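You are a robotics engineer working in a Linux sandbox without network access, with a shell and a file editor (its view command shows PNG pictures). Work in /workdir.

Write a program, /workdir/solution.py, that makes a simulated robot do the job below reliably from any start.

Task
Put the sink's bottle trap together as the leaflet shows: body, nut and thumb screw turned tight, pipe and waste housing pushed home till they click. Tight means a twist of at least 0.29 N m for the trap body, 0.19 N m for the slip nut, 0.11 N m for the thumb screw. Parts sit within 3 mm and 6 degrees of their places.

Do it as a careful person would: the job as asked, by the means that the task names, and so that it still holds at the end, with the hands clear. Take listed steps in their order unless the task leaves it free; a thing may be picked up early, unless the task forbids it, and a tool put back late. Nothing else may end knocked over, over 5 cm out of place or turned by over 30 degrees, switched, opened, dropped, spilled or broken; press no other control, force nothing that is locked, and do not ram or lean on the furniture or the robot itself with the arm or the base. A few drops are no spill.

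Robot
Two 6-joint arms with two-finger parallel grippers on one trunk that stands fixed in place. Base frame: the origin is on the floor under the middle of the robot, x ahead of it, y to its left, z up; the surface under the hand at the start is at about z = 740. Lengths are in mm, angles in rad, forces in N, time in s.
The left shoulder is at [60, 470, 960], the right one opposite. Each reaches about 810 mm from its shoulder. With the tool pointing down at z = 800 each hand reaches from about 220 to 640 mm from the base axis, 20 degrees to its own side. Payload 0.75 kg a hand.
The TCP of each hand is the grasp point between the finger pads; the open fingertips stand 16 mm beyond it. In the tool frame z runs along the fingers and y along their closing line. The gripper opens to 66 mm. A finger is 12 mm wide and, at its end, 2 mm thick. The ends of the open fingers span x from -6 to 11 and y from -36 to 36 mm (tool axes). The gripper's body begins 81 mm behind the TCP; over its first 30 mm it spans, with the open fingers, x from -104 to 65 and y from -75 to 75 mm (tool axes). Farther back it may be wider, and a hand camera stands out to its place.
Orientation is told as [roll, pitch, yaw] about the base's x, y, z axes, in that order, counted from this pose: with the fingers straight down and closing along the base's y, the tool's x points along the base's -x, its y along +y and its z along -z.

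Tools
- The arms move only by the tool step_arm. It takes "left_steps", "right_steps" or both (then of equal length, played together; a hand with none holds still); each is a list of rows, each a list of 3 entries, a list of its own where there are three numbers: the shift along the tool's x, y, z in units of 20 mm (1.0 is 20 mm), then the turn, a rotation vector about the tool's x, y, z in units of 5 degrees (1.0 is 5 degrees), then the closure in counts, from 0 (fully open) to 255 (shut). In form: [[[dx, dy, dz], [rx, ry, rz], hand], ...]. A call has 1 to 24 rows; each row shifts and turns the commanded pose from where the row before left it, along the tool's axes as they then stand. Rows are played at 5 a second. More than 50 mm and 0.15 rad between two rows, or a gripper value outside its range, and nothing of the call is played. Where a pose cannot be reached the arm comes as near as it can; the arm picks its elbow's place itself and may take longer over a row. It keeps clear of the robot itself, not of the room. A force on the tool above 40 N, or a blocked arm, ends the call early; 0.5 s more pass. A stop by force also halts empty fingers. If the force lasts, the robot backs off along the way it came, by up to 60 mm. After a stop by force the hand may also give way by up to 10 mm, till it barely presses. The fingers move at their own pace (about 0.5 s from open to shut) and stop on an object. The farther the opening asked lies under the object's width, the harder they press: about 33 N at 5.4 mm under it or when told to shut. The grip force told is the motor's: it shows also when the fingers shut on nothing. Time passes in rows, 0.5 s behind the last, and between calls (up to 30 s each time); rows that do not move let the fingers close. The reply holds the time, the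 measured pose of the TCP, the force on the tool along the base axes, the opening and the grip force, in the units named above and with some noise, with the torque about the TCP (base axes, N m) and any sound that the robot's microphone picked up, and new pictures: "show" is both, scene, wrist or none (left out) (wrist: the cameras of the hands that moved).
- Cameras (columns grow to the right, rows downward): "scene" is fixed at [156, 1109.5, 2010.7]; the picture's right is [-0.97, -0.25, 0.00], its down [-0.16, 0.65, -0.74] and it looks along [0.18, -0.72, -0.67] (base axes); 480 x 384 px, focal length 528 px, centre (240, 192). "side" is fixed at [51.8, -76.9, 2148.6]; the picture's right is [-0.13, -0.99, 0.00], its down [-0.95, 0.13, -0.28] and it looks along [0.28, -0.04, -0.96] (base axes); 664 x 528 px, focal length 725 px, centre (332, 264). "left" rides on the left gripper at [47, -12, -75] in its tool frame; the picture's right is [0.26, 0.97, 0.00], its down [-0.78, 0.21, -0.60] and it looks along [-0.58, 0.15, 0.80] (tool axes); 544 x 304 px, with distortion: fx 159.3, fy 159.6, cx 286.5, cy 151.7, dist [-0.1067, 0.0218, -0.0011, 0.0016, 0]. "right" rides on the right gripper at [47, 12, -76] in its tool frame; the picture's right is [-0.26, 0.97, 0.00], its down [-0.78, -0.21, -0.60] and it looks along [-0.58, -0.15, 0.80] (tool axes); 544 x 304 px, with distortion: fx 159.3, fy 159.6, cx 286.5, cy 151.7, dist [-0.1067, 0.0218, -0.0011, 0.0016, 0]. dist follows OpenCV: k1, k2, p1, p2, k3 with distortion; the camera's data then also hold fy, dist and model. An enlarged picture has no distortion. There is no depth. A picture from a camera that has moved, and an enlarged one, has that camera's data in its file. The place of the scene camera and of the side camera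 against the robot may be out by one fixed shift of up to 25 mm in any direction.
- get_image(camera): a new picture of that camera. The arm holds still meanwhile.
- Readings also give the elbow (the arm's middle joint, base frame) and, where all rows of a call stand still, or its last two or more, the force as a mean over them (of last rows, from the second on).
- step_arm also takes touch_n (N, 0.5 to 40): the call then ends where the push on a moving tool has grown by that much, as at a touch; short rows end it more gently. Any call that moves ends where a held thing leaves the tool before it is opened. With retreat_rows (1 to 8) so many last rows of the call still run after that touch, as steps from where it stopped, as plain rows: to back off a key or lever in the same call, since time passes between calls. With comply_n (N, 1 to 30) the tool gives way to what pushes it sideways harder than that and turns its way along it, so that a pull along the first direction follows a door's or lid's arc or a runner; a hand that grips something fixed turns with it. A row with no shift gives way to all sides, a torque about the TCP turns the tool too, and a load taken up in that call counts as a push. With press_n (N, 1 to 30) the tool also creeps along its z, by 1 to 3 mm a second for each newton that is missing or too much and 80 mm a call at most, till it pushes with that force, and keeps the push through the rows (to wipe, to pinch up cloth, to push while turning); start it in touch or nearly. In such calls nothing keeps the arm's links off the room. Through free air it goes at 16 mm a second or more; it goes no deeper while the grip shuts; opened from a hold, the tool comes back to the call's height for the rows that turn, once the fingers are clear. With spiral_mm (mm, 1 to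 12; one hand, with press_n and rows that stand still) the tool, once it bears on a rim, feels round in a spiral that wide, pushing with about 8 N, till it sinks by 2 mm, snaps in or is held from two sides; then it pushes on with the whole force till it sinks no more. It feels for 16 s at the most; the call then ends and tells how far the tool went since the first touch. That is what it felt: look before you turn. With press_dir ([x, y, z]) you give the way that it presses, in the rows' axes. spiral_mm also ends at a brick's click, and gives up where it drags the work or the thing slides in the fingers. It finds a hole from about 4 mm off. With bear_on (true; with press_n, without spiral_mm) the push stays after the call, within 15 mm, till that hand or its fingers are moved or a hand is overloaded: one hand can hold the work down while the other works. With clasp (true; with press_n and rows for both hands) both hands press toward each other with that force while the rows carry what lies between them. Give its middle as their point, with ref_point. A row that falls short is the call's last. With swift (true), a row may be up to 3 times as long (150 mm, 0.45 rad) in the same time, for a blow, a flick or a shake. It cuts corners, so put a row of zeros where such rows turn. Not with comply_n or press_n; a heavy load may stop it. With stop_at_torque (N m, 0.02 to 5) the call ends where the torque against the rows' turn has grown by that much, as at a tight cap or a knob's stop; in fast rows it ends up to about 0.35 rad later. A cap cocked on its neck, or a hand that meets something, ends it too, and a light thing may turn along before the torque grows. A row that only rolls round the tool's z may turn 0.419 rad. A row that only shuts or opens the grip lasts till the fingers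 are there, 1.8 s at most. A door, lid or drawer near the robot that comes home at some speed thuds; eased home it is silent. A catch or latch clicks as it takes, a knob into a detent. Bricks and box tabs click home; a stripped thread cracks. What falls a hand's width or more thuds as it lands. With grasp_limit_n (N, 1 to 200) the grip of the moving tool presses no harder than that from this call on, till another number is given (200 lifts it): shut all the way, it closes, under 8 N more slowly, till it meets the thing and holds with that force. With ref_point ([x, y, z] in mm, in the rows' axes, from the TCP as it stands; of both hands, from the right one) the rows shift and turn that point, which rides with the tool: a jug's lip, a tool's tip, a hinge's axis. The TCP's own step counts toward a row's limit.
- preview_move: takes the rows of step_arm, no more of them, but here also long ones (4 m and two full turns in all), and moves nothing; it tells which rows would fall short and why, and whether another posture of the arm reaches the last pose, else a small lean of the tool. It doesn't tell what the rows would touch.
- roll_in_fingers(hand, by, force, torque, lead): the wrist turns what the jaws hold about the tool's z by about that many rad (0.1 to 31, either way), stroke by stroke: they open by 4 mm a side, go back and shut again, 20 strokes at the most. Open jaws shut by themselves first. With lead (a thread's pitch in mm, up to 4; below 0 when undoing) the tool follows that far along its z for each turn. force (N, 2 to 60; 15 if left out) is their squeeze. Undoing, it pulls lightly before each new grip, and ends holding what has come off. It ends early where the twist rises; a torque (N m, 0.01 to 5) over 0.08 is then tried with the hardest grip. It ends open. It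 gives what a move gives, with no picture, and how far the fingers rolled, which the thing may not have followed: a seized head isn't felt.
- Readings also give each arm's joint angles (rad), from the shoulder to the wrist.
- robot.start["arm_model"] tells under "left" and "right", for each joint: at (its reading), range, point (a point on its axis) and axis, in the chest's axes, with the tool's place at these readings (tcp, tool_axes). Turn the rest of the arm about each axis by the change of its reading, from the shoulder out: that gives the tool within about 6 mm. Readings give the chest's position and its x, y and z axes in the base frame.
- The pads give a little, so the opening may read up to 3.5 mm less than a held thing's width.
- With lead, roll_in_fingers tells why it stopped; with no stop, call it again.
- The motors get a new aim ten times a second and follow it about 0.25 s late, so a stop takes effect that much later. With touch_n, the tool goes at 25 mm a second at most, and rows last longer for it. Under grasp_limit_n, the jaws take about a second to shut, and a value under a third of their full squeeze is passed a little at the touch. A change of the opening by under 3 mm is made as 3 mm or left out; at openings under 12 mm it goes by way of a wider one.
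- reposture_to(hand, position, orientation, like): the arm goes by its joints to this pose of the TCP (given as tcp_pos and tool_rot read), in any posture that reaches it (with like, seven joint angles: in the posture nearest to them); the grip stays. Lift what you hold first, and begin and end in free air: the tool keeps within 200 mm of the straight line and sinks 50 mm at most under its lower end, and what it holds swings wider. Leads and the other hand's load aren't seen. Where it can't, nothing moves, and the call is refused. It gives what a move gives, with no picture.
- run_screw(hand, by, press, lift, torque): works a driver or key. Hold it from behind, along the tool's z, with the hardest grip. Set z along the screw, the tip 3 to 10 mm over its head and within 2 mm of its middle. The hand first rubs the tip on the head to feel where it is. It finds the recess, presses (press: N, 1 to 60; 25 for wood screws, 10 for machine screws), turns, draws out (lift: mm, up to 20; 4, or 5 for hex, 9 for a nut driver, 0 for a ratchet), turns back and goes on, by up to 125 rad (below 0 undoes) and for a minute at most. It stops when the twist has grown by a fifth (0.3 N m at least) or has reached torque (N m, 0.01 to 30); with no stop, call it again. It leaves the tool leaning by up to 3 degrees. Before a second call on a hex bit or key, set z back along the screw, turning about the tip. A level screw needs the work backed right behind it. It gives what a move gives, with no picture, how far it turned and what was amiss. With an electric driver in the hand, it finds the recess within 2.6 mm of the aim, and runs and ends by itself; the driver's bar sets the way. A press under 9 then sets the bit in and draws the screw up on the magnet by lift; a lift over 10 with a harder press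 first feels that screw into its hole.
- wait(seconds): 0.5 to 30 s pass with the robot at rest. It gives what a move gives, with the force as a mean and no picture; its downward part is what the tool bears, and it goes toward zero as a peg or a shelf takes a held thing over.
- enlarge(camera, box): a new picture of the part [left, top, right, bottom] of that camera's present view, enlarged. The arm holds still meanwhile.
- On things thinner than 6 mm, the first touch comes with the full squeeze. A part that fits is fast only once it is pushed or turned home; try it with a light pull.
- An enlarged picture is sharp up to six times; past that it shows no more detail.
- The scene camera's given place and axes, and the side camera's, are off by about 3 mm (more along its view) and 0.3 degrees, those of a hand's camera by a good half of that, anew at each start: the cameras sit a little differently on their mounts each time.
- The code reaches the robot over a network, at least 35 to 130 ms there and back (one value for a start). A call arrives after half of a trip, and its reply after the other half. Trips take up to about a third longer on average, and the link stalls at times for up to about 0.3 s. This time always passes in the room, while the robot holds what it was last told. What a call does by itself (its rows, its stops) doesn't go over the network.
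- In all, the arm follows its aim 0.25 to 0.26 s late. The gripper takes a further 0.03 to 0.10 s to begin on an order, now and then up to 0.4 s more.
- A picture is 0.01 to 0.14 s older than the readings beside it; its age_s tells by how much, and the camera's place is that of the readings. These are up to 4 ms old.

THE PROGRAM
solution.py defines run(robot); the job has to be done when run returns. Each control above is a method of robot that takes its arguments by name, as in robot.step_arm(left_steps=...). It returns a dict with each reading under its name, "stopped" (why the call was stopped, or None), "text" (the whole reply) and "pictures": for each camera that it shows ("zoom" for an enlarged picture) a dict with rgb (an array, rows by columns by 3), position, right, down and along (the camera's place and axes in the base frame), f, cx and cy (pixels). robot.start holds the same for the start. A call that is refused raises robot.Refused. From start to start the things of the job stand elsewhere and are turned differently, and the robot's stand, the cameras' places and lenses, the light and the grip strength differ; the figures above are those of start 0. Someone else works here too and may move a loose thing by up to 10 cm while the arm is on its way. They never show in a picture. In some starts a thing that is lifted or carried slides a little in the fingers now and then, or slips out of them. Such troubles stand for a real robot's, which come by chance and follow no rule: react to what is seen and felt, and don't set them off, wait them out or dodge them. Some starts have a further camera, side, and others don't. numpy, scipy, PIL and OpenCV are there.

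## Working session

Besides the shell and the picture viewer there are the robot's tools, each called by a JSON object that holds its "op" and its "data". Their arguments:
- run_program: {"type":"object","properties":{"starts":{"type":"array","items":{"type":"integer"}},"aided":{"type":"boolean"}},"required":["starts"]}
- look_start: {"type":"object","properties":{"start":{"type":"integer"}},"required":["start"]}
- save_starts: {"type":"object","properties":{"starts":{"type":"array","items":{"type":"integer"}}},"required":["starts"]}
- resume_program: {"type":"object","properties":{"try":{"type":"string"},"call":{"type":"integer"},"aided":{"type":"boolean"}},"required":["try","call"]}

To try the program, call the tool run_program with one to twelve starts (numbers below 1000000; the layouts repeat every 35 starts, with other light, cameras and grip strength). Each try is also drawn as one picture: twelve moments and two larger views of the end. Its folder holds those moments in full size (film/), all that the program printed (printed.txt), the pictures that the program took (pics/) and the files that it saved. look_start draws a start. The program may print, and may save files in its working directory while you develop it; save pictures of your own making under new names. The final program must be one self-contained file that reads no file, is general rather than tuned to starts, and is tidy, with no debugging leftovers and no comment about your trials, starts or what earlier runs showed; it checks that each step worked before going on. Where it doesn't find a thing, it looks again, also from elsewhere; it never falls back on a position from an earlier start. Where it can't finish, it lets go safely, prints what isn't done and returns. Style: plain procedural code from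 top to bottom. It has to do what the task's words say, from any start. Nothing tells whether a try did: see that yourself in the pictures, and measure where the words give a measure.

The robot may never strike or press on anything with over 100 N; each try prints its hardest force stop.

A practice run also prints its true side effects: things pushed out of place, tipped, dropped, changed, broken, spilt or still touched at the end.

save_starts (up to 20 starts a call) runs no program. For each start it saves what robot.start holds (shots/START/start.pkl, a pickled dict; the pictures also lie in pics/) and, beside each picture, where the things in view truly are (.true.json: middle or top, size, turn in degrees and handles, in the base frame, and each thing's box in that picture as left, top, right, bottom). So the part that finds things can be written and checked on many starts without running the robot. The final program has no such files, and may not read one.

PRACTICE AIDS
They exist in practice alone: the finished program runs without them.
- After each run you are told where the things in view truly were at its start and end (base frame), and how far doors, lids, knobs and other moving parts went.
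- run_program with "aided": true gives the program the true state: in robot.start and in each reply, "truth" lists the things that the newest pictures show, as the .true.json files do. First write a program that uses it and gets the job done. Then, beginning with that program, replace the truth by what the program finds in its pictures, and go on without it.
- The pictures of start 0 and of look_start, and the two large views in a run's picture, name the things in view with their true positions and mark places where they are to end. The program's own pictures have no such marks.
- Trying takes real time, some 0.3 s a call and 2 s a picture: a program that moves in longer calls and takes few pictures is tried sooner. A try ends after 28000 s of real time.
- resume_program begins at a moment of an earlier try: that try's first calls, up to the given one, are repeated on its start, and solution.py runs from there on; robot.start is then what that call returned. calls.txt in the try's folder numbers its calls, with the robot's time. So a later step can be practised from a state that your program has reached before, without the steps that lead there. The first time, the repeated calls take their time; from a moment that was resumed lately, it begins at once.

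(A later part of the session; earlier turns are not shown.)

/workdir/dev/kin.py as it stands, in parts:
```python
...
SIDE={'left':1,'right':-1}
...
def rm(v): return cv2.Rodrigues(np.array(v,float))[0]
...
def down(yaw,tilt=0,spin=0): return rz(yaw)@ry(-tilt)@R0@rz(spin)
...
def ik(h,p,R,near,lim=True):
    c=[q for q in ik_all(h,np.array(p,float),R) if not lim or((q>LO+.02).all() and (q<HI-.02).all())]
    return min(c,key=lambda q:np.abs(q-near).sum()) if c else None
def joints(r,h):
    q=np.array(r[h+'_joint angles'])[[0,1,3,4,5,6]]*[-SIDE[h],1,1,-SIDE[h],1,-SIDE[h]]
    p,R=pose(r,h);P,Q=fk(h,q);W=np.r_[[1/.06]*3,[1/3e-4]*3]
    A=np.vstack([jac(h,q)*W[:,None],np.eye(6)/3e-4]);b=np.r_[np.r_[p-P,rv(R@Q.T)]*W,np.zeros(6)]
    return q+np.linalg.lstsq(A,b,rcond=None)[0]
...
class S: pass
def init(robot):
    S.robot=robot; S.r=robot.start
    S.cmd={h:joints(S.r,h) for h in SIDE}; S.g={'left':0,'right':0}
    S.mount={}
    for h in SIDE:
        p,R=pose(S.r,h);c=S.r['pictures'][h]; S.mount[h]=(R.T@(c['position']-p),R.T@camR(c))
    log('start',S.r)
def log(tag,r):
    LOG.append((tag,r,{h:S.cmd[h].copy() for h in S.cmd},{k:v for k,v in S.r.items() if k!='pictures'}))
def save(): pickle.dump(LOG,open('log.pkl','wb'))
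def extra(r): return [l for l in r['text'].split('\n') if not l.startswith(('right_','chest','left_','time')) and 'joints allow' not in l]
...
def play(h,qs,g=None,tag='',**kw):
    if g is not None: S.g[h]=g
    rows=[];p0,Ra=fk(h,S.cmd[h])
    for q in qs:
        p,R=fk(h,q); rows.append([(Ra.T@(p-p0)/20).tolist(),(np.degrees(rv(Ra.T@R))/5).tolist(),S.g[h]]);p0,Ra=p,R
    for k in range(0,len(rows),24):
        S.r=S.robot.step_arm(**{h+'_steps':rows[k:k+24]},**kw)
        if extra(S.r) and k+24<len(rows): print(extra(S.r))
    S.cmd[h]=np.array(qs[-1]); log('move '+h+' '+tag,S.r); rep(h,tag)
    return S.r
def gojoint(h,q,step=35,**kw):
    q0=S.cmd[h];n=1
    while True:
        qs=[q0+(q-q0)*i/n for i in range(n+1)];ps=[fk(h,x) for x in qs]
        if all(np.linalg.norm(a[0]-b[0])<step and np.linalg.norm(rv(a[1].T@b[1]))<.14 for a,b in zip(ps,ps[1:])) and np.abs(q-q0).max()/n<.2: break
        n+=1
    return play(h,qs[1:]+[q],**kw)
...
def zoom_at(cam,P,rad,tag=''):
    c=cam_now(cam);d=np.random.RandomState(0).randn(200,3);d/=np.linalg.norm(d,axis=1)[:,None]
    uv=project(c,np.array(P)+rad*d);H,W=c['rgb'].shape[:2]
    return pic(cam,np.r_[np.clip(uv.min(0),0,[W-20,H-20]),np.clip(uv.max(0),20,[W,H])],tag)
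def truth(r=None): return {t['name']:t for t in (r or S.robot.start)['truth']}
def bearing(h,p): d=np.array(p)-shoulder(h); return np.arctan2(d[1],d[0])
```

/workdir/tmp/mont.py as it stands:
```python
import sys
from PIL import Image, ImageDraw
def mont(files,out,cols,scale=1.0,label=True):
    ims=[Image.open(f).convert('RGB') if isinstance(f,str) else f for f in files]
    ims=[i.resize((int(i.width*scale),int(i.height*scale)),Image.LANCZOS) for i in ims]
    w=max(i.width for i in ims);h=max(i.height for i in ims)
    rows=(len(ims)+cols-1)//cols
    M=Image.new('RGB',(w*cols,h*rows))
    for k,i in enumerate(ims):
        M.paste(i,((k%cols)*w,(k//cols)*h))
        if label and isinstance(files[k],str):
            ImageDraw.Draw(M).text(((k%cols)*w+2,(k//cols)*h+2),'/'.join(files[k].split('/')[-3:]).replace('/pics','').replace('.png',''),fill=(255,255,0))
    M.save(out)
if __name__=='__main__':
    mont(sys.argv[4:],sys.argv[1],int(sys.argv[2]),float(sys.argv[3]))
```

{"op": "run_program", "data": {"starts": [0], "aided": true}}

```text
start 0: the program ran to its end; ended at 145 s after 153 calls; force stops 5, the hardest at 56 N; side effects: none; picture: runs/004_start0/film.png
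truly, at the start (base frame, mm): trap bowl middle [441.0, -137.0, 773.0], turned -108.0 degrees; bowl seal middle [396.0, -16.0, 763.0], turned -90.0 degrees; pipe washer middle [396.0, 74.0, 765.0], turned -90.0 degrees; waste gasket middle [397.0, -276.0, 764.0], turned -90.0 degrees; waste strainer middle [350.0, -445.0, 758.0], turned -138.0 degrees; trap body middle [540.0, -26.0, 777.0], turned 26.0 degrees; slip nut middle [563.0, 165.0, 761.0], turned 123.0 degrees; inlet pipe middle [547.0, -156.0, 770.0], turned 149.0 degrees; waste housing middle [552.0, -381.0, 771.0], turned 104.0 degrees; thumb screw middle [532.0, -473.0, 764.0], turned -20.0 degrees; trap board middle [456.0, -146.0, 754.0], turned -90.0 degrees
truly, at the end (base frame, mm): trap bowl middle [391.0, -221.0, 780.0], turned 8.0 degrees; bowl seal middle [415.0, -42.0, 763.0], turned -86.0 degrees; pipe washer middle [409.0, 47.0, 765.0], turned -86.0 degrees; waste gasket middle [431.0, -302.0, 764.0], turned -86.0 degrees; waste strainer middle [394.0, -482.0, 758.0], turned -131.0 degrees; trap body middle [590.0, -36.0, 777.0], turned -4.0 degrees; slip nut middle [570.0, 149.0, 761.0], turned 127.0 degrees; inlet pipe middle [788.0, -638.0, 758.0], turned 83.0 degrees; waste housing middle [592.0, -397.0, 771.0], turned 107.0 degrees; thumb screw middle [576.0, -488.0, 764.0], turned 165.0 degrees
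  446 1791 1019 -830] F [1.4, -2.2, 1.7] M [0.01, 0.24, 0.13] w 66.0 0.1 stopped in row 4 (right hand): the force on the tool passed its limit at 45 N (the readings are from after the stop); the commanded pose is now the measured one ['stops so far: 4, the hardest at 56 N', 'stopped in row 4 (right hand): the force on the tool passed its limit at 45 N (the readings are from after the stop); the commanded pose is now the measured one']
waste strainer right t 125.9 p [ 521.7 -509.4  795.9] lag [ 882 -613  701 1600  601  122] F [-3.2, -1.0, 3.8] M [-0.2, 1.08, -0.3] w 66.0 0.0 stopped in row 8 (right hand): the force on the tool passed its limit at 48 N (the readings are from after the stop); the commanded pose is now the measured one ['stops so far: 5, the hardest at 56 N', 'stopped in row 8 (right hand): the force on the tool passed its limit at 48 N (the readings are from after the stop); the commanded pose is now the measured one']
waste strainer right t 129.0 p [ 547.9 -544.7  806.6] lag [-214 -432 1214  523  342  -88] F [-6.6, 4.7, 4.4] M [-0.11, -0.04, -0.09] w 66.0 0.1  ['stops so far: 5, the hardest at 56 N']
block right t 132.5 p [ 705.3 -505.4  887.9] lag [  120   -86   154  3056  1281 -2046] F [11.1, -1.1, -3.5] M [0.0, -0.15, -0.01] w 66.0 0.1  ['right hand out of reach, approached as far as the arm can: row 13 (row 13: joint 4 at its end (1 is at the shoulder); short by 11.0 mm and 0.035 rad)', 'stops so far: 5, the hardest at 56 N']
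block right t 134.8 p [ 702.1 -552.3  877.1] lag [ 267 -528  826 1880 1151 -796] F [-10.0, 2.8, 2.5] M [-0.01, 0.07, -0.13] w 66.0 0.0  ['stops so far: 5, the hardest at 56 N']
block right t 137.1 p [ 699.1 -555.2  840.1] lag [ 677 -856 1310 1837  735 -464] F [-8.5, 3.5, 5.4] M [-0.23, 0.08, -0.05] w 66.0 0.1  ['stops so far: 5, the hardest at 56 N']
block right t 139.1 p [ 724.3 -556.2  892.4] lag [ -37 -811 1782  197  457  -12] F [-13.7, 6.9, 6.3] M [-0.01, -0.05, -0.14] w 66.0 0.0  ['right hand out of reach, approached as far as the arm can: row 6 (row 6: joint 2 at its end (1 is at the shoulder); short by 4.0 mm and 0.052 rad)', 'stops so far: 5, the hardest at 56 N']
 right t 140.6 p [ 652.1 -561.9  957.2] lag [  18 -862 1336   47  730  364] F [11.2, -6.2, -6.9] M [-0.03, 0.15, 0.02] w 66.0 0.1  ['stops so far: 5, the hardest at 56 N']
 right t 144.8 p [ 459.9 -663.8 1015. ] lag [  451  -162  -478  1612  2358 -1046] F [5.5, -4.4, -1.3] M [-0.05, 0.03, -0.12] w 66.0 0.1  ['stops so far: 5, the hardest at 56 N']
```

```bash
cd /workdir; d=$(ls -d runs/* | tail -1); echo $d; cat > tmp/show.py <<'EOF'
import pickle,sys,re
from PIL import Image,ImageDraw
sys.path.insert(0,'/workdir/tmp')
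from mont import mont
L=pickle.load(open(sys.argv[1]+'/log.pkl','rb'));ims=[]
for i,(tag,r,*_) in enumerate(L):
    if tag.startswith('pic') and re.search(sys.argv[2],f'#{i} '+tag):
        im=Image.fromarray(list(r['pictures'].values())[0]['rgb']);ImageDraw.Draw(im).text((2,2),f'{i} {tag}',fill=(255,255,0));ims.append(im)
mont(ims,sys.argv[5] if len(sys.argv)>5 else '/workdir/tmp/m1.png',int(sys.argv[3]),float(sys.argv[4]))
EOF
python3 tmp/show.py $d 'pic (left|right) (?!wide)' 4 0.9
```

```text
runs/004_start0
```

View /workdir/tmp/m1.png

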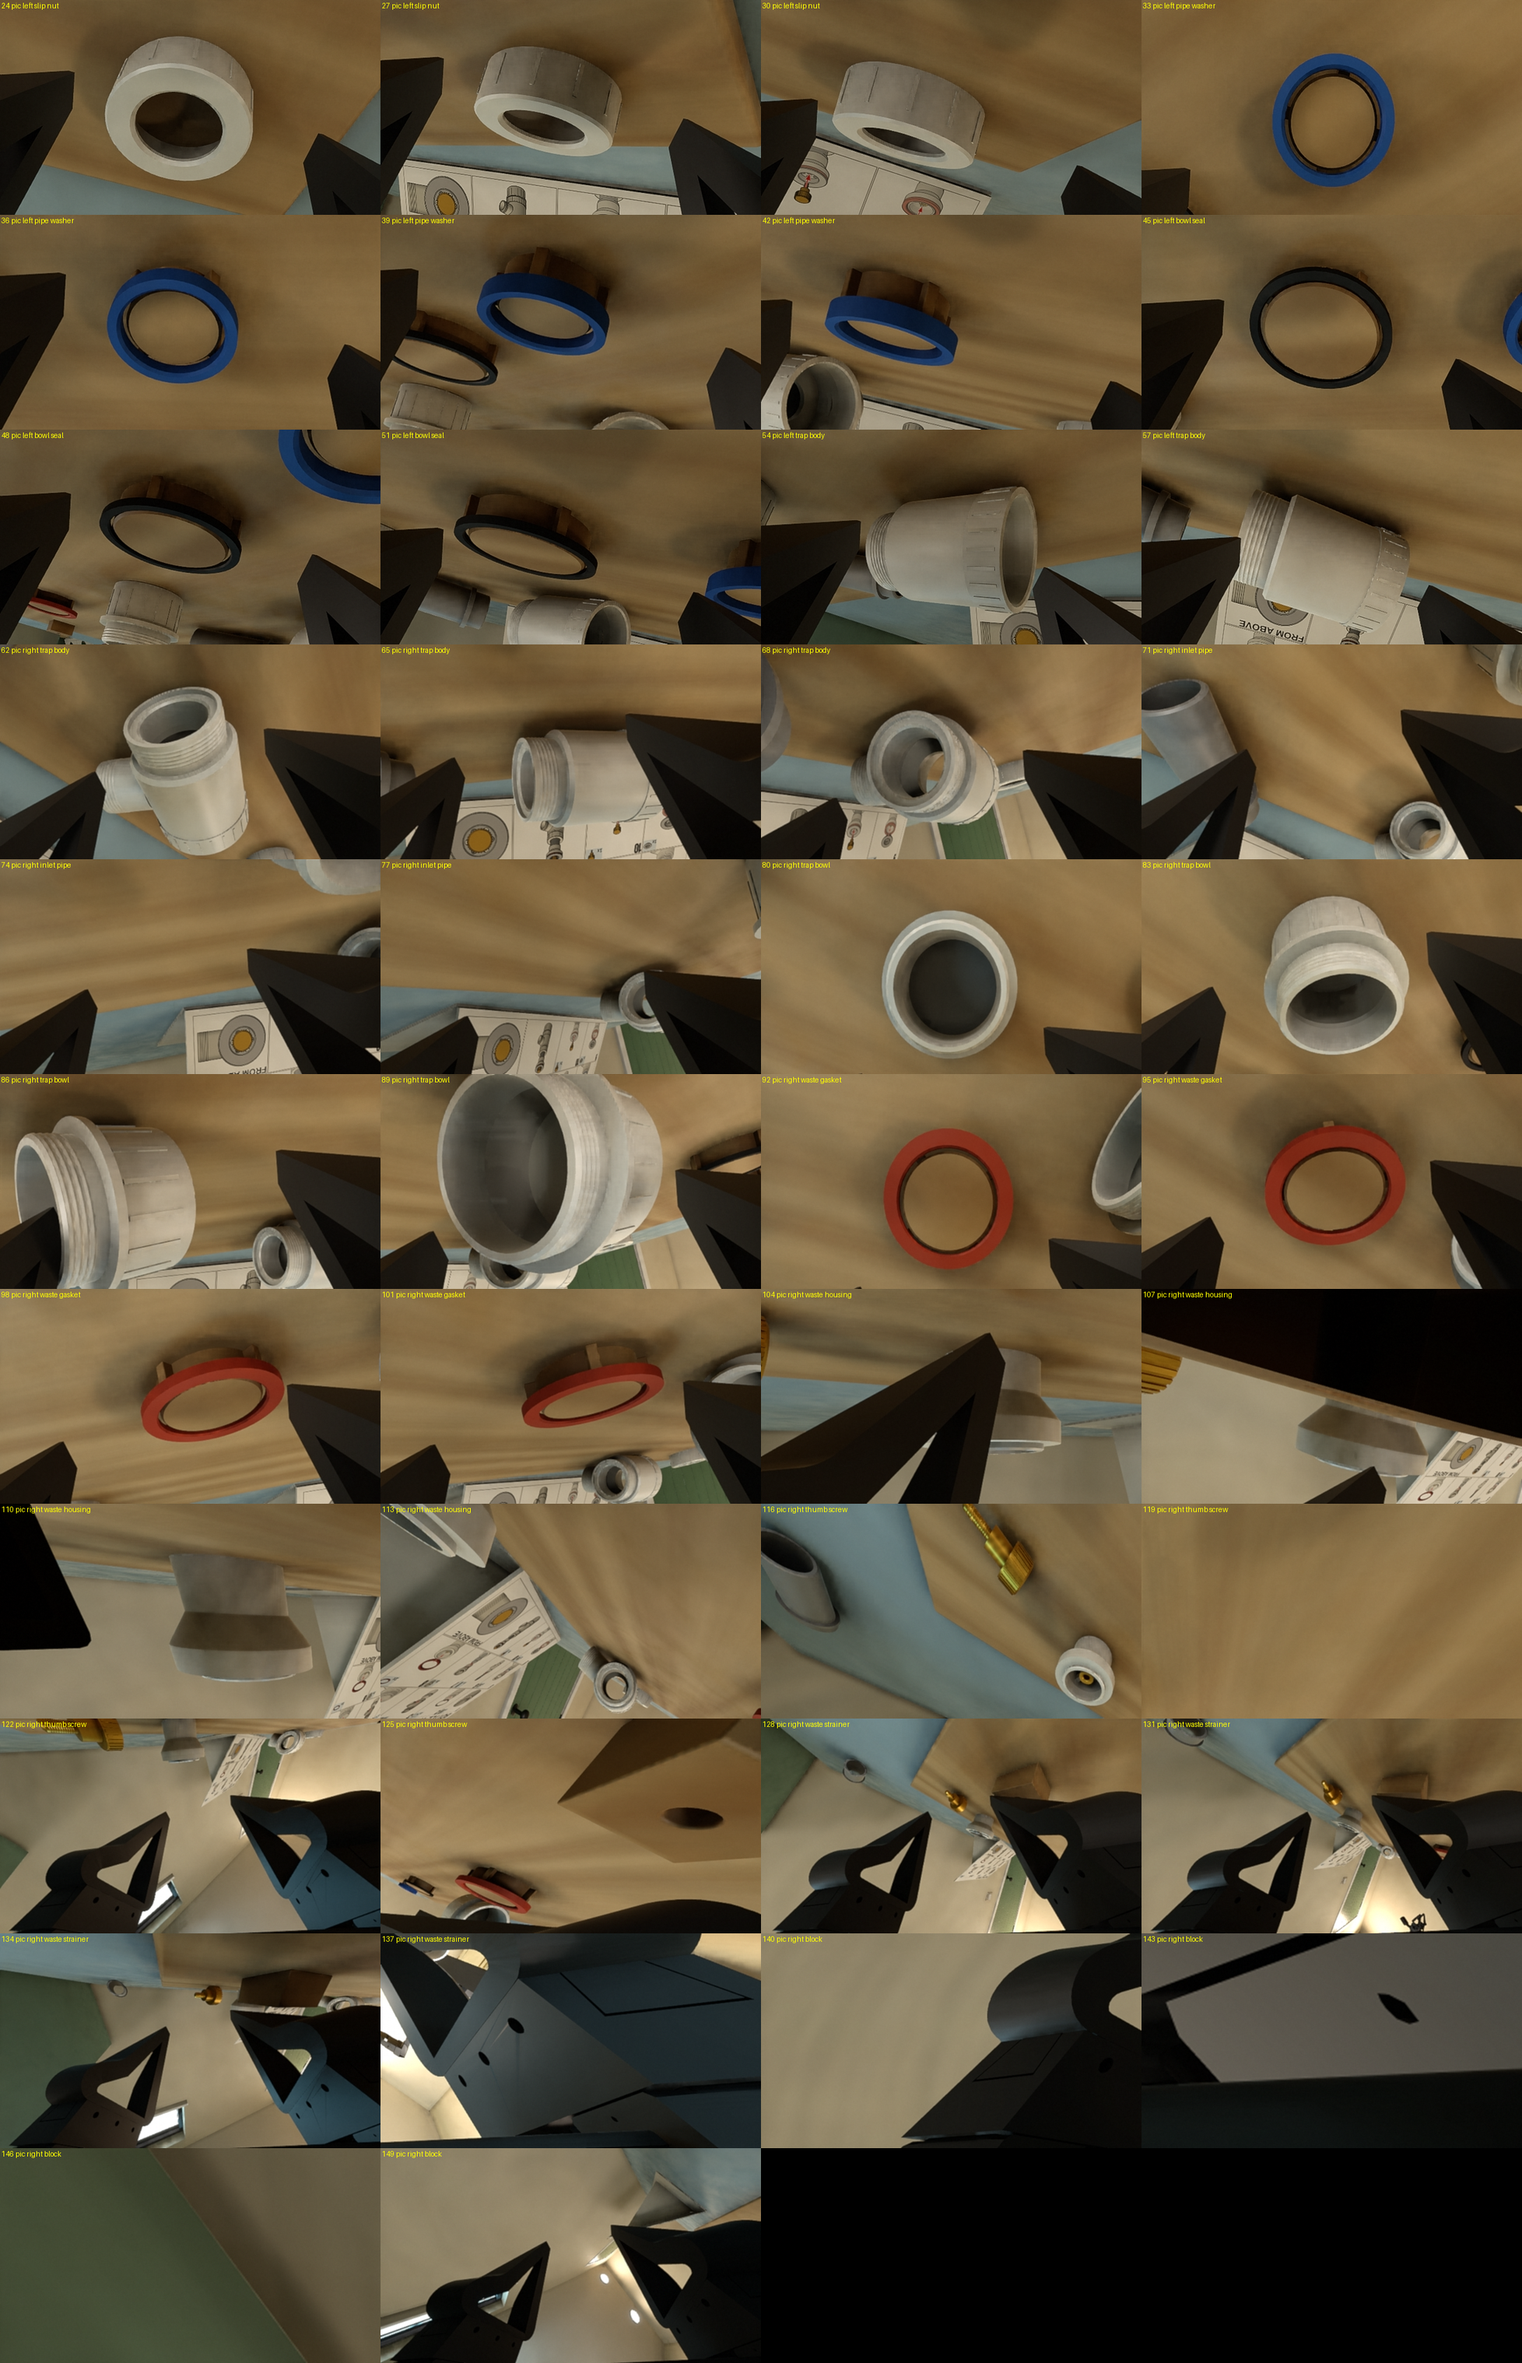

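```bash
cd /workdir; d=$(ls -d runs/* | tail -1); cut -c1-200 $d/printed.txt | sed -n '1,36p' | awk '{$1=$1};1' | cut -c1-150
python3 - <<'EOF'
import re
s=open('dev/kin.py').read()
s=s.replace("""        if extra(S.r) and k+24<len(rows): print(extra(S.r))
    S.cmd[h]=np.array(qs[-1]); log""","""        if S.r['stopped']: break
        if extra(S.r) and k+24<len(rows): print(extra(S.r))
    S.cmd[h]=joints(S.r,h) if S.r['stopped'] else np.array(qs[-1]); log""")
open('dev/kin.py','w').write(s)
EOF
cat dev/kin.py > solution.py; cat >> solution.py <<'EOF'
def run(robot):
    init(robot); T=truth()
    try:
        park={h:np.array([SIDE[h]*.3,-.2,1.7,0,1.64,0]) for h in SIDE}
        for h in SIDE: gojoint(h,park[h])
        for h,names in(('right',['inlet pipe','trap bowl','waste housing','thumb screw','waste strainer','block']),):
            for n in names:
                c=np.array(T[n]['centre']) if n in T else np.array([446,-446,760.])
                for tilt,dyaw,spin,dist in((-.2,0,0,60),(.25,0.5,0,55),(.5,-.3,0,60),(.75,.2,0,70)):
                    R=down(bearing(h,c)+dyaw,tilt,spin)
                    p=c-R@np.array([47-(75+dist)*(0.2 if tilt<0 else .35),0,dist])
                    q=ik(h,p,R,park[h])
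                    if q is None: continue
                    gojoint(h,q,tag=n)
                    zoom_at(h,c,max(T[n]['size'])/2+10 if n in T else 35,n); 
            gojoint(h,S.cmd[h]-[0,.3,0,0,0,0]); gojoint(h,park[h])
        rs=np.random.RandomState(1)
        for h,c in(('left',(np.array(T['bowl seal']['centre'])+T['pipe washer']['centre'])/2),('right',(np.array(T['trap bowl']['centre'])+T['waste gasket']['centre'])/2)):
            k=0
            while k<30:
                R=rm([*rs.uniform(-.7,.7,2),0])@down(bearing(h,c),0,rs.choice([0,0,np.pi])+rs.uniform(-1,1)+bearing(h,c))
                dist=rs.uniform(110,200)
                p=c-R@np.array([47-(75+dist)*.25,0,dist]);q=ik(h,p,R,park[h])
                if q is None or p[2]<860 or abs(q[3])>1.2 or q[4]<.4: continue
                k+=1;gojoint(h,q,tag='cal');zoom_at(h,c,100,'cal')
            gojoint(h,S.cmd[h]-[0,.3,0,0,0,0]); gojoint(h,park[h])
    finally: save()
EOF
```

```text
left t 5.0 p [ 347.2 558.7 1080.9] lag [-15 -15 -7 24 9 -19] F [7.1, 0.3, 2.9] M [-0.01, -0.06, 0.1] w 66.0 0.0
right t 7.0 p [ 347.3 -557.9 1086.6] lag [ 5 -10 7 -11 -2 4] F [7.0, -0.8, 3.9] M [-0.02, 0.11, -0.04] w 66.0 0.0
no ik [589.95351168 148.65641936 815.83060805]
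slip nut left t 13.0 p [533.8 165.6 813.7] lag [ 2 12 -14 12 -3 -11] F [-8.5, 6.4, 1.9] M [0.09, 0.11, -0.03] w 66.0 0.0
slip nut left t 16.1 p [527.1 196.4 790.1] lag [ 10 -20 4 47 0 -39] F [6.0, -2.9, -6.7] M [0.07, -0.09, 0.02] w 66.0 0.0
slip nut left t 18.4 p [498.7 164.7 798.5] lag [ 1 16 3 4 4 2] F [1.2, -0.8, 2.6] M [0.03, 0.07, -0.12] w 66.0 0.1
pipe washer left t 23.8 p [415.5 51. 821.2] lag [ 0 14 -24 -1 10 4] F [-6.9, 8.2, 0.3] M [0.08, -0.03, 0.09] w 66.0 0.0
pipe washer left t 25.9 p [373.8 84.3 808.9] lag [ -4 -18 10 6 -7 -7] F [5.5, -7.5, -4.1] M [0.03, 0.06, -0.02] w 66.0 0.1
pipe washer left t 28.6 p [374.6 117.1 798.5] lag [ 8 -10 3 12 -3 -4] F [5.0, -4.5, -4.8] M [0.05, -0.03, 0.13] w 66.0 0.0
pipe washer left t 31.1 p [336.2 94.7 799.3] lag [-3 9 6 -3 3 -6] F [0.7, -2.2, 1.5] M [0.05, 0.14, -0.06] w 66.0 0.1
no ik [413.92569846 -41.92824242 817.83060805]
bowl seal left t 34.3 p [373.1 -4. 816.6] lag [ 2 7 -2 -4 -9 2] F [-6.8, 10.1, 1.4] M [-0.08, -0.06, 0.05] w 66.0 0.0
bowl seal left t 37.6 p [378.8 28.9 794.7] lag [ 6 -13 4 12 -3 -8] F [4.7, -5.7, -6.3] M [-0.02, 0.01, 0.14] w 66.0 0.1
bowl seal left t 39.9 p [339.4 9.9 799.4] lag [-1 8 8 -6 -3 -4] F [1.0, -0.5, 2.3] M [0.03, 0.05, -0.16] w 66.0 0.0
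no ik [561.92072055 -48.65141123 831.83060805]
no ik [516.36882938 -18.64364559 827.44503766]
trap body left t 42.4 p [514.7 18.4 816.2] lag [ 2 12 -15 6 -3 4] F [-8.0, 6.8, 2.5] M [-0.06, 0.0, 0.09] w 66.0 0.0
trap body left t 44.9 p [479.4 -7.5 814.7] lag [ -3 12 5 9 0 -10] F [-0.1, 0.8, 1.4] M [-0.06, -0.01, -0.09] w 66.0 0.1
left t 47.0 p [487.1 -20.2 986.3] lag [ -2 -15 -3 2 0 3] F [5.8, -8.2, -2.8] M [-0.01, -0.05, 0.09] w 66.0 0.1
left t 54.8 p [ 346.8 559.3 1083. ] lag [-14 -12 -3 19 5 -12] F [7.2, 0.8, 2.7] M [0.1, -0.05, 0.08] w 66.0 0.1
no ik [563.13990917 -4.59558401 831.83060805]
trap body right t 60.2 p [530.8 -51.9 824.4] lag [ -1 2 -11 9 -1 -5] F [-11.4, -8.6, 1.8] M [-0.1, 0.02, -0.09] w 66.0 0.0
trap body right t 63.3 p [498.2 -52.5 800.8] lag [ 6 -27 11 -1 -12 13] F [8.0, 8.2, -3.7] M [-0.08, 0.02, -0.01] w 66.0 0.0
trap body right t 65.6 p [524.3 -87.4 811.2] lag [ 1 1 19 23 -5 -19] F [1.0, 1.4, 2.2] M [0.0, -0.03, -0.11] w 66.0 0.1
no ik [ 573.4921989 -138.91878757 824.83060805]
inlet pipe right t 68.1 p [ 531.3 -180.5 804.8] lag [ 0 -29 3 6 6 -1] F [-0.6, 1.2, -5.7] M [0.06, -0.05, 0.06] w 66.0 0.0
inlet pipe right t 71.4 p [ 504.5 -173.4 800. ] lag [ 11 -22 17 -19 -4 30] F [6.4, 4.2, -6.6] M [0.06, 0.02, 0.07] w 66.0 0.1
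inlet pipe right t 73.7 p [ 519.2 -213. 805.4] lag [-1 9 8 5 -3 -8] F [0.2, 2.0, 3.3] M [-0.04, 0.08, -0.16] w 66.0 0.0
trap bowl right t 77.9 p [ 466.4 -119. 828.6] lag [ 1 -5 12 12 -14 -4] F [-13.2, -11.6, 1.4] M [0.01, -0.08, -0.08] w 66.0 0.1
trap bowl right t 80.0 p [ 432.6 -160.1 816.7] lag [ -3 -21 14 13 -10 -12] F [7.5, 6.7, -2.9] M [-0.07, 0.04, -0.04] w 66.0 0.0
trap bowl right t 82.8 p [ 400.3 -159. 804. ] lag [ 10 -20 11 3 1 12] F [5.8, 6.0, -4.9] M [-0.01, 0.05, 0.17] w 66.0 0.1
trap bowl right t 85.5 p [ 420.1 -196.6 806.2] lag [-7 9 5 1 10 0] F [0.6, 0.7, 3.4] M [-0.1, 0.05, -0.09] w 66.0 0.1
waste gasket right t 90.0 p [ 424. -263. 819.9] lag [ 4 4 -4 3 -4 -2] F [-7.9, -5.0, 1.4] M [0.12, -0.06, 0.02] w 66.0 0.0
waste gasket right t 92.1 p [ 385.4 -295.5 813. ] lag [ -6 -9 9 15 -1 -16] F [5.7, 3.4, -2.8] M [-0.05, 0.09, -0.04] w 66.0 0.1
waste gasket right t 94.4 p [ 354.4 -287.3 801.7] lag [ 12 -5 15 -14 -5 30] F [4.2, 2.7, -3.6] M [-0.05, 0.13, 0.13] w 66.0 0.0
waste gasket right t 97.6 p [ 363.7 -330. 796.7] lag [-12 15 2 0 -9 -9] F [-2.7, 2.0, 2.7] M [-0.09, -0.03, -0.03] w 66.0 0.0
```

{"op": "run_program", "data": {"starts": [0], "aided": true}}

```text
start 0: the program ran to its end; ended at 335 s after 186 calls; force stops 1, the hardest at 40 N; side effects: none; picture: runs/005_start0/film.png
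truly, at the start (base frame, mm): trap bowl middle [441.0, -137.0, 773.0], turned -108.0 degrees; bowl seal middle [396.0, -16.0, 763.0], turned -90.0 degrees; pipe washer middle [396.0, 74.0, 765.0], turned -90.0 degrees; waste gasket middle [397.0, -276.0, 764.0], turned -90.0 degrees; waste strainer middle [350.0, -445.0, 758.0], turned -138.0 degrees; trap body middle [540.0, -26.0, 777.0], turned 26.0 degrees; slip nut middle [563.0, 165.0, 761.0], turned 123.0 degrees; inlet pipe middle [547.0, -156.0, 770.0], turned 149.0 degrees; waste housing middle [552.0, -381.0, 771.0], turned 104.0 degrees; thumb screw middle [532.0, -473.0, 764.0], turned -20.0 degrees; trap board middle [456.0, -146.0, 754.0], turned -90.0 degrees
truly, at the end (base frame, mm): trap bowl middle [442.0, -112.0, 773.0], turned -109.0 degrees; bowl seal middle [398.0, 9.0, 763.0], turned -90.0 degrees; pipe washer middle [399.0, 99.0, 765.0], turned -90.0 degrees; waste gasket middle [396.0, -251.0, 764.0], turned -90.0 degrees; waste strainer middle [344.0, -419.0, 758.0], turned -122.0 degrees; trap body middle [543.0, -1.0, 777.0], turned 25.0 degrees; slip nut middle [566.0, 189.0, 761.0], turned 123.0 degrees; inlet pipe middle [548.0, -133.0, 770.0], turned 149.0 degrees; waste housing middle [550.0, -357.0, 771.0], turned 103.0 degrees; thumb screw middle [530.0, -449.0, 764.0], turned -20.0 degrees
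o far: 1, the hardest at 40 N']
cal right t 278.5 p [ 388.  -170.   867.3] lag [ -1  -9 -24  15   6  -2] F [-5.4, -8.2, 1.0] M [0.12, 0.06, 0.09] w 66.0 0.1  ['stops so far: 1, the hardest at 40 N']
cal right t 281.4 p [ 392.8 -216.4  925.1] lag [-13 -24  -7  22   5 -18] F [6.2, 5.8, -0.2] M [-0.11, 0.04, -0.06] w 66.0 0.2  ['stops so far: 1, the hardest at 40 N']
['stops so far: 1, the hardest at 40 N']
cal right t 288.5 p [ 399.9 -203.8  953.7] lag [-10  -6 -21  14   6   3] F [-5.1, -3.4, -1.2] M [-0.07, 0.05, 0.12] w 66.0 0.0  ['stops so far: 1, the hardest at 40 N']
cal right t 293.2 p [ 417.3 -124.2  929.7] lag [  0   0 -42   7  19 -15] F [-9.1, -13.0, -0.8] M [0.1, -0.03, -0.03] w 66.0 0.1  ['stops so far: 1, the hardest at 40 N']
cal right t 297.7 p [ 355.6 -316.2  917.4] lag [ -8 -13   4  28   0  -7] F [7.3, 2.5, -1.4] M [-0.08, 0.02, 0.17] w 66.0 0.2  ['stops so far: 1, the hardest at 40 N']
cal right t 300.8 p [ 466.1 -251.9  856.2] lag [  4 -11  -8  14   3   9] F [-11.2, -4.3, 1.0] M [0.12, -0.11, -0.02] w 66.0 0.1  ['stops so far: 1, the hardest at 40 N']
cal right t 303.0 p [ 409.3 -207.   874.9] lag [  2 -26  -7  14   2  -4] F [7.9, 6.5, -1.7] M [-0.01, 0.07, -0.04] w 66.0 0.1  ['stops so far: 1, the hardest at 40 N']
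cal right t 307.0 p [ 459.3 -214.2  874.7] lag [ -8  -9 -13  18   0  -7] F [-11.1, -5.9, 0.5] M [-0.08, -0.13, -0.06] w 66.0 0.1  ['stops so far: 1, the hardest at 40 N']
cal right t 310.1 p [ 500.6 -297.   880.4] lag [-5 -9 -6 19  0  4] F [-10.7, -1.3, 0.8] M [-0.08, -0.12, 0.05] w 66.0 0.0  ['stops so far: 1, the hardest at 40 N']
['stops so far: 1, the hardest at 40 N']
cal right t 316.7 p [ 419.4 -245.6  937.4] lag [  0 -24  -2  16   1   2] F [9.5, 3.1, -0.1] M [0.01, 0.09, 0.1] w 66.0 0.0  ['stops so far: 1, the hardest at 40 N']
['stops so far: 1, the hardest at 40 N']
cal right t 326.2 p [ 393.7 -134.9  886.6] lag [  2  -6 -29   6  13 -10] F [-6.9, -10.0, 1.0] M [0.1, 0.03, -0.08] w 66.0 0.1  ['stops so far: 1, the hardest at 40 N']
cal right t 328.4 p [ 376.7 -234.6  891.9] lag [ -6 -23  -4  21   2 -11] F [6.1, 6.1, -0.8] M [-0.11, 0.07, 0.03] w 66.0 0.1  ['stops so far: 1, the hardest at 40 N']
 right t 330.1 p [ 376.4 -234.5 1012.2] lag [ -8 -13 -12  24   0 -16] F [4.4, 4.2, -0.1] M [-0.12, 0.07, -0.02] w 66.0 0.1  ['stops so far: 1, the hardest at 40 N']
 right t 335.1 p [ 342.5 -554.9 1082.8] lag [-15   6 -21   9   6   1] F [-4.9, 1.2, -5.1] M [-0.01, -0.08, 0.08] w 66.0 0.0  ['stops so far: 1, the hardest at 40 N']
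```

```bash
cd /workdir; d=$(ls -d runs/* | tail -1); python3 tmp/show.py $d 'pic (left|right) (?!cal)' 4 0.9
```

```text
(no output)
```

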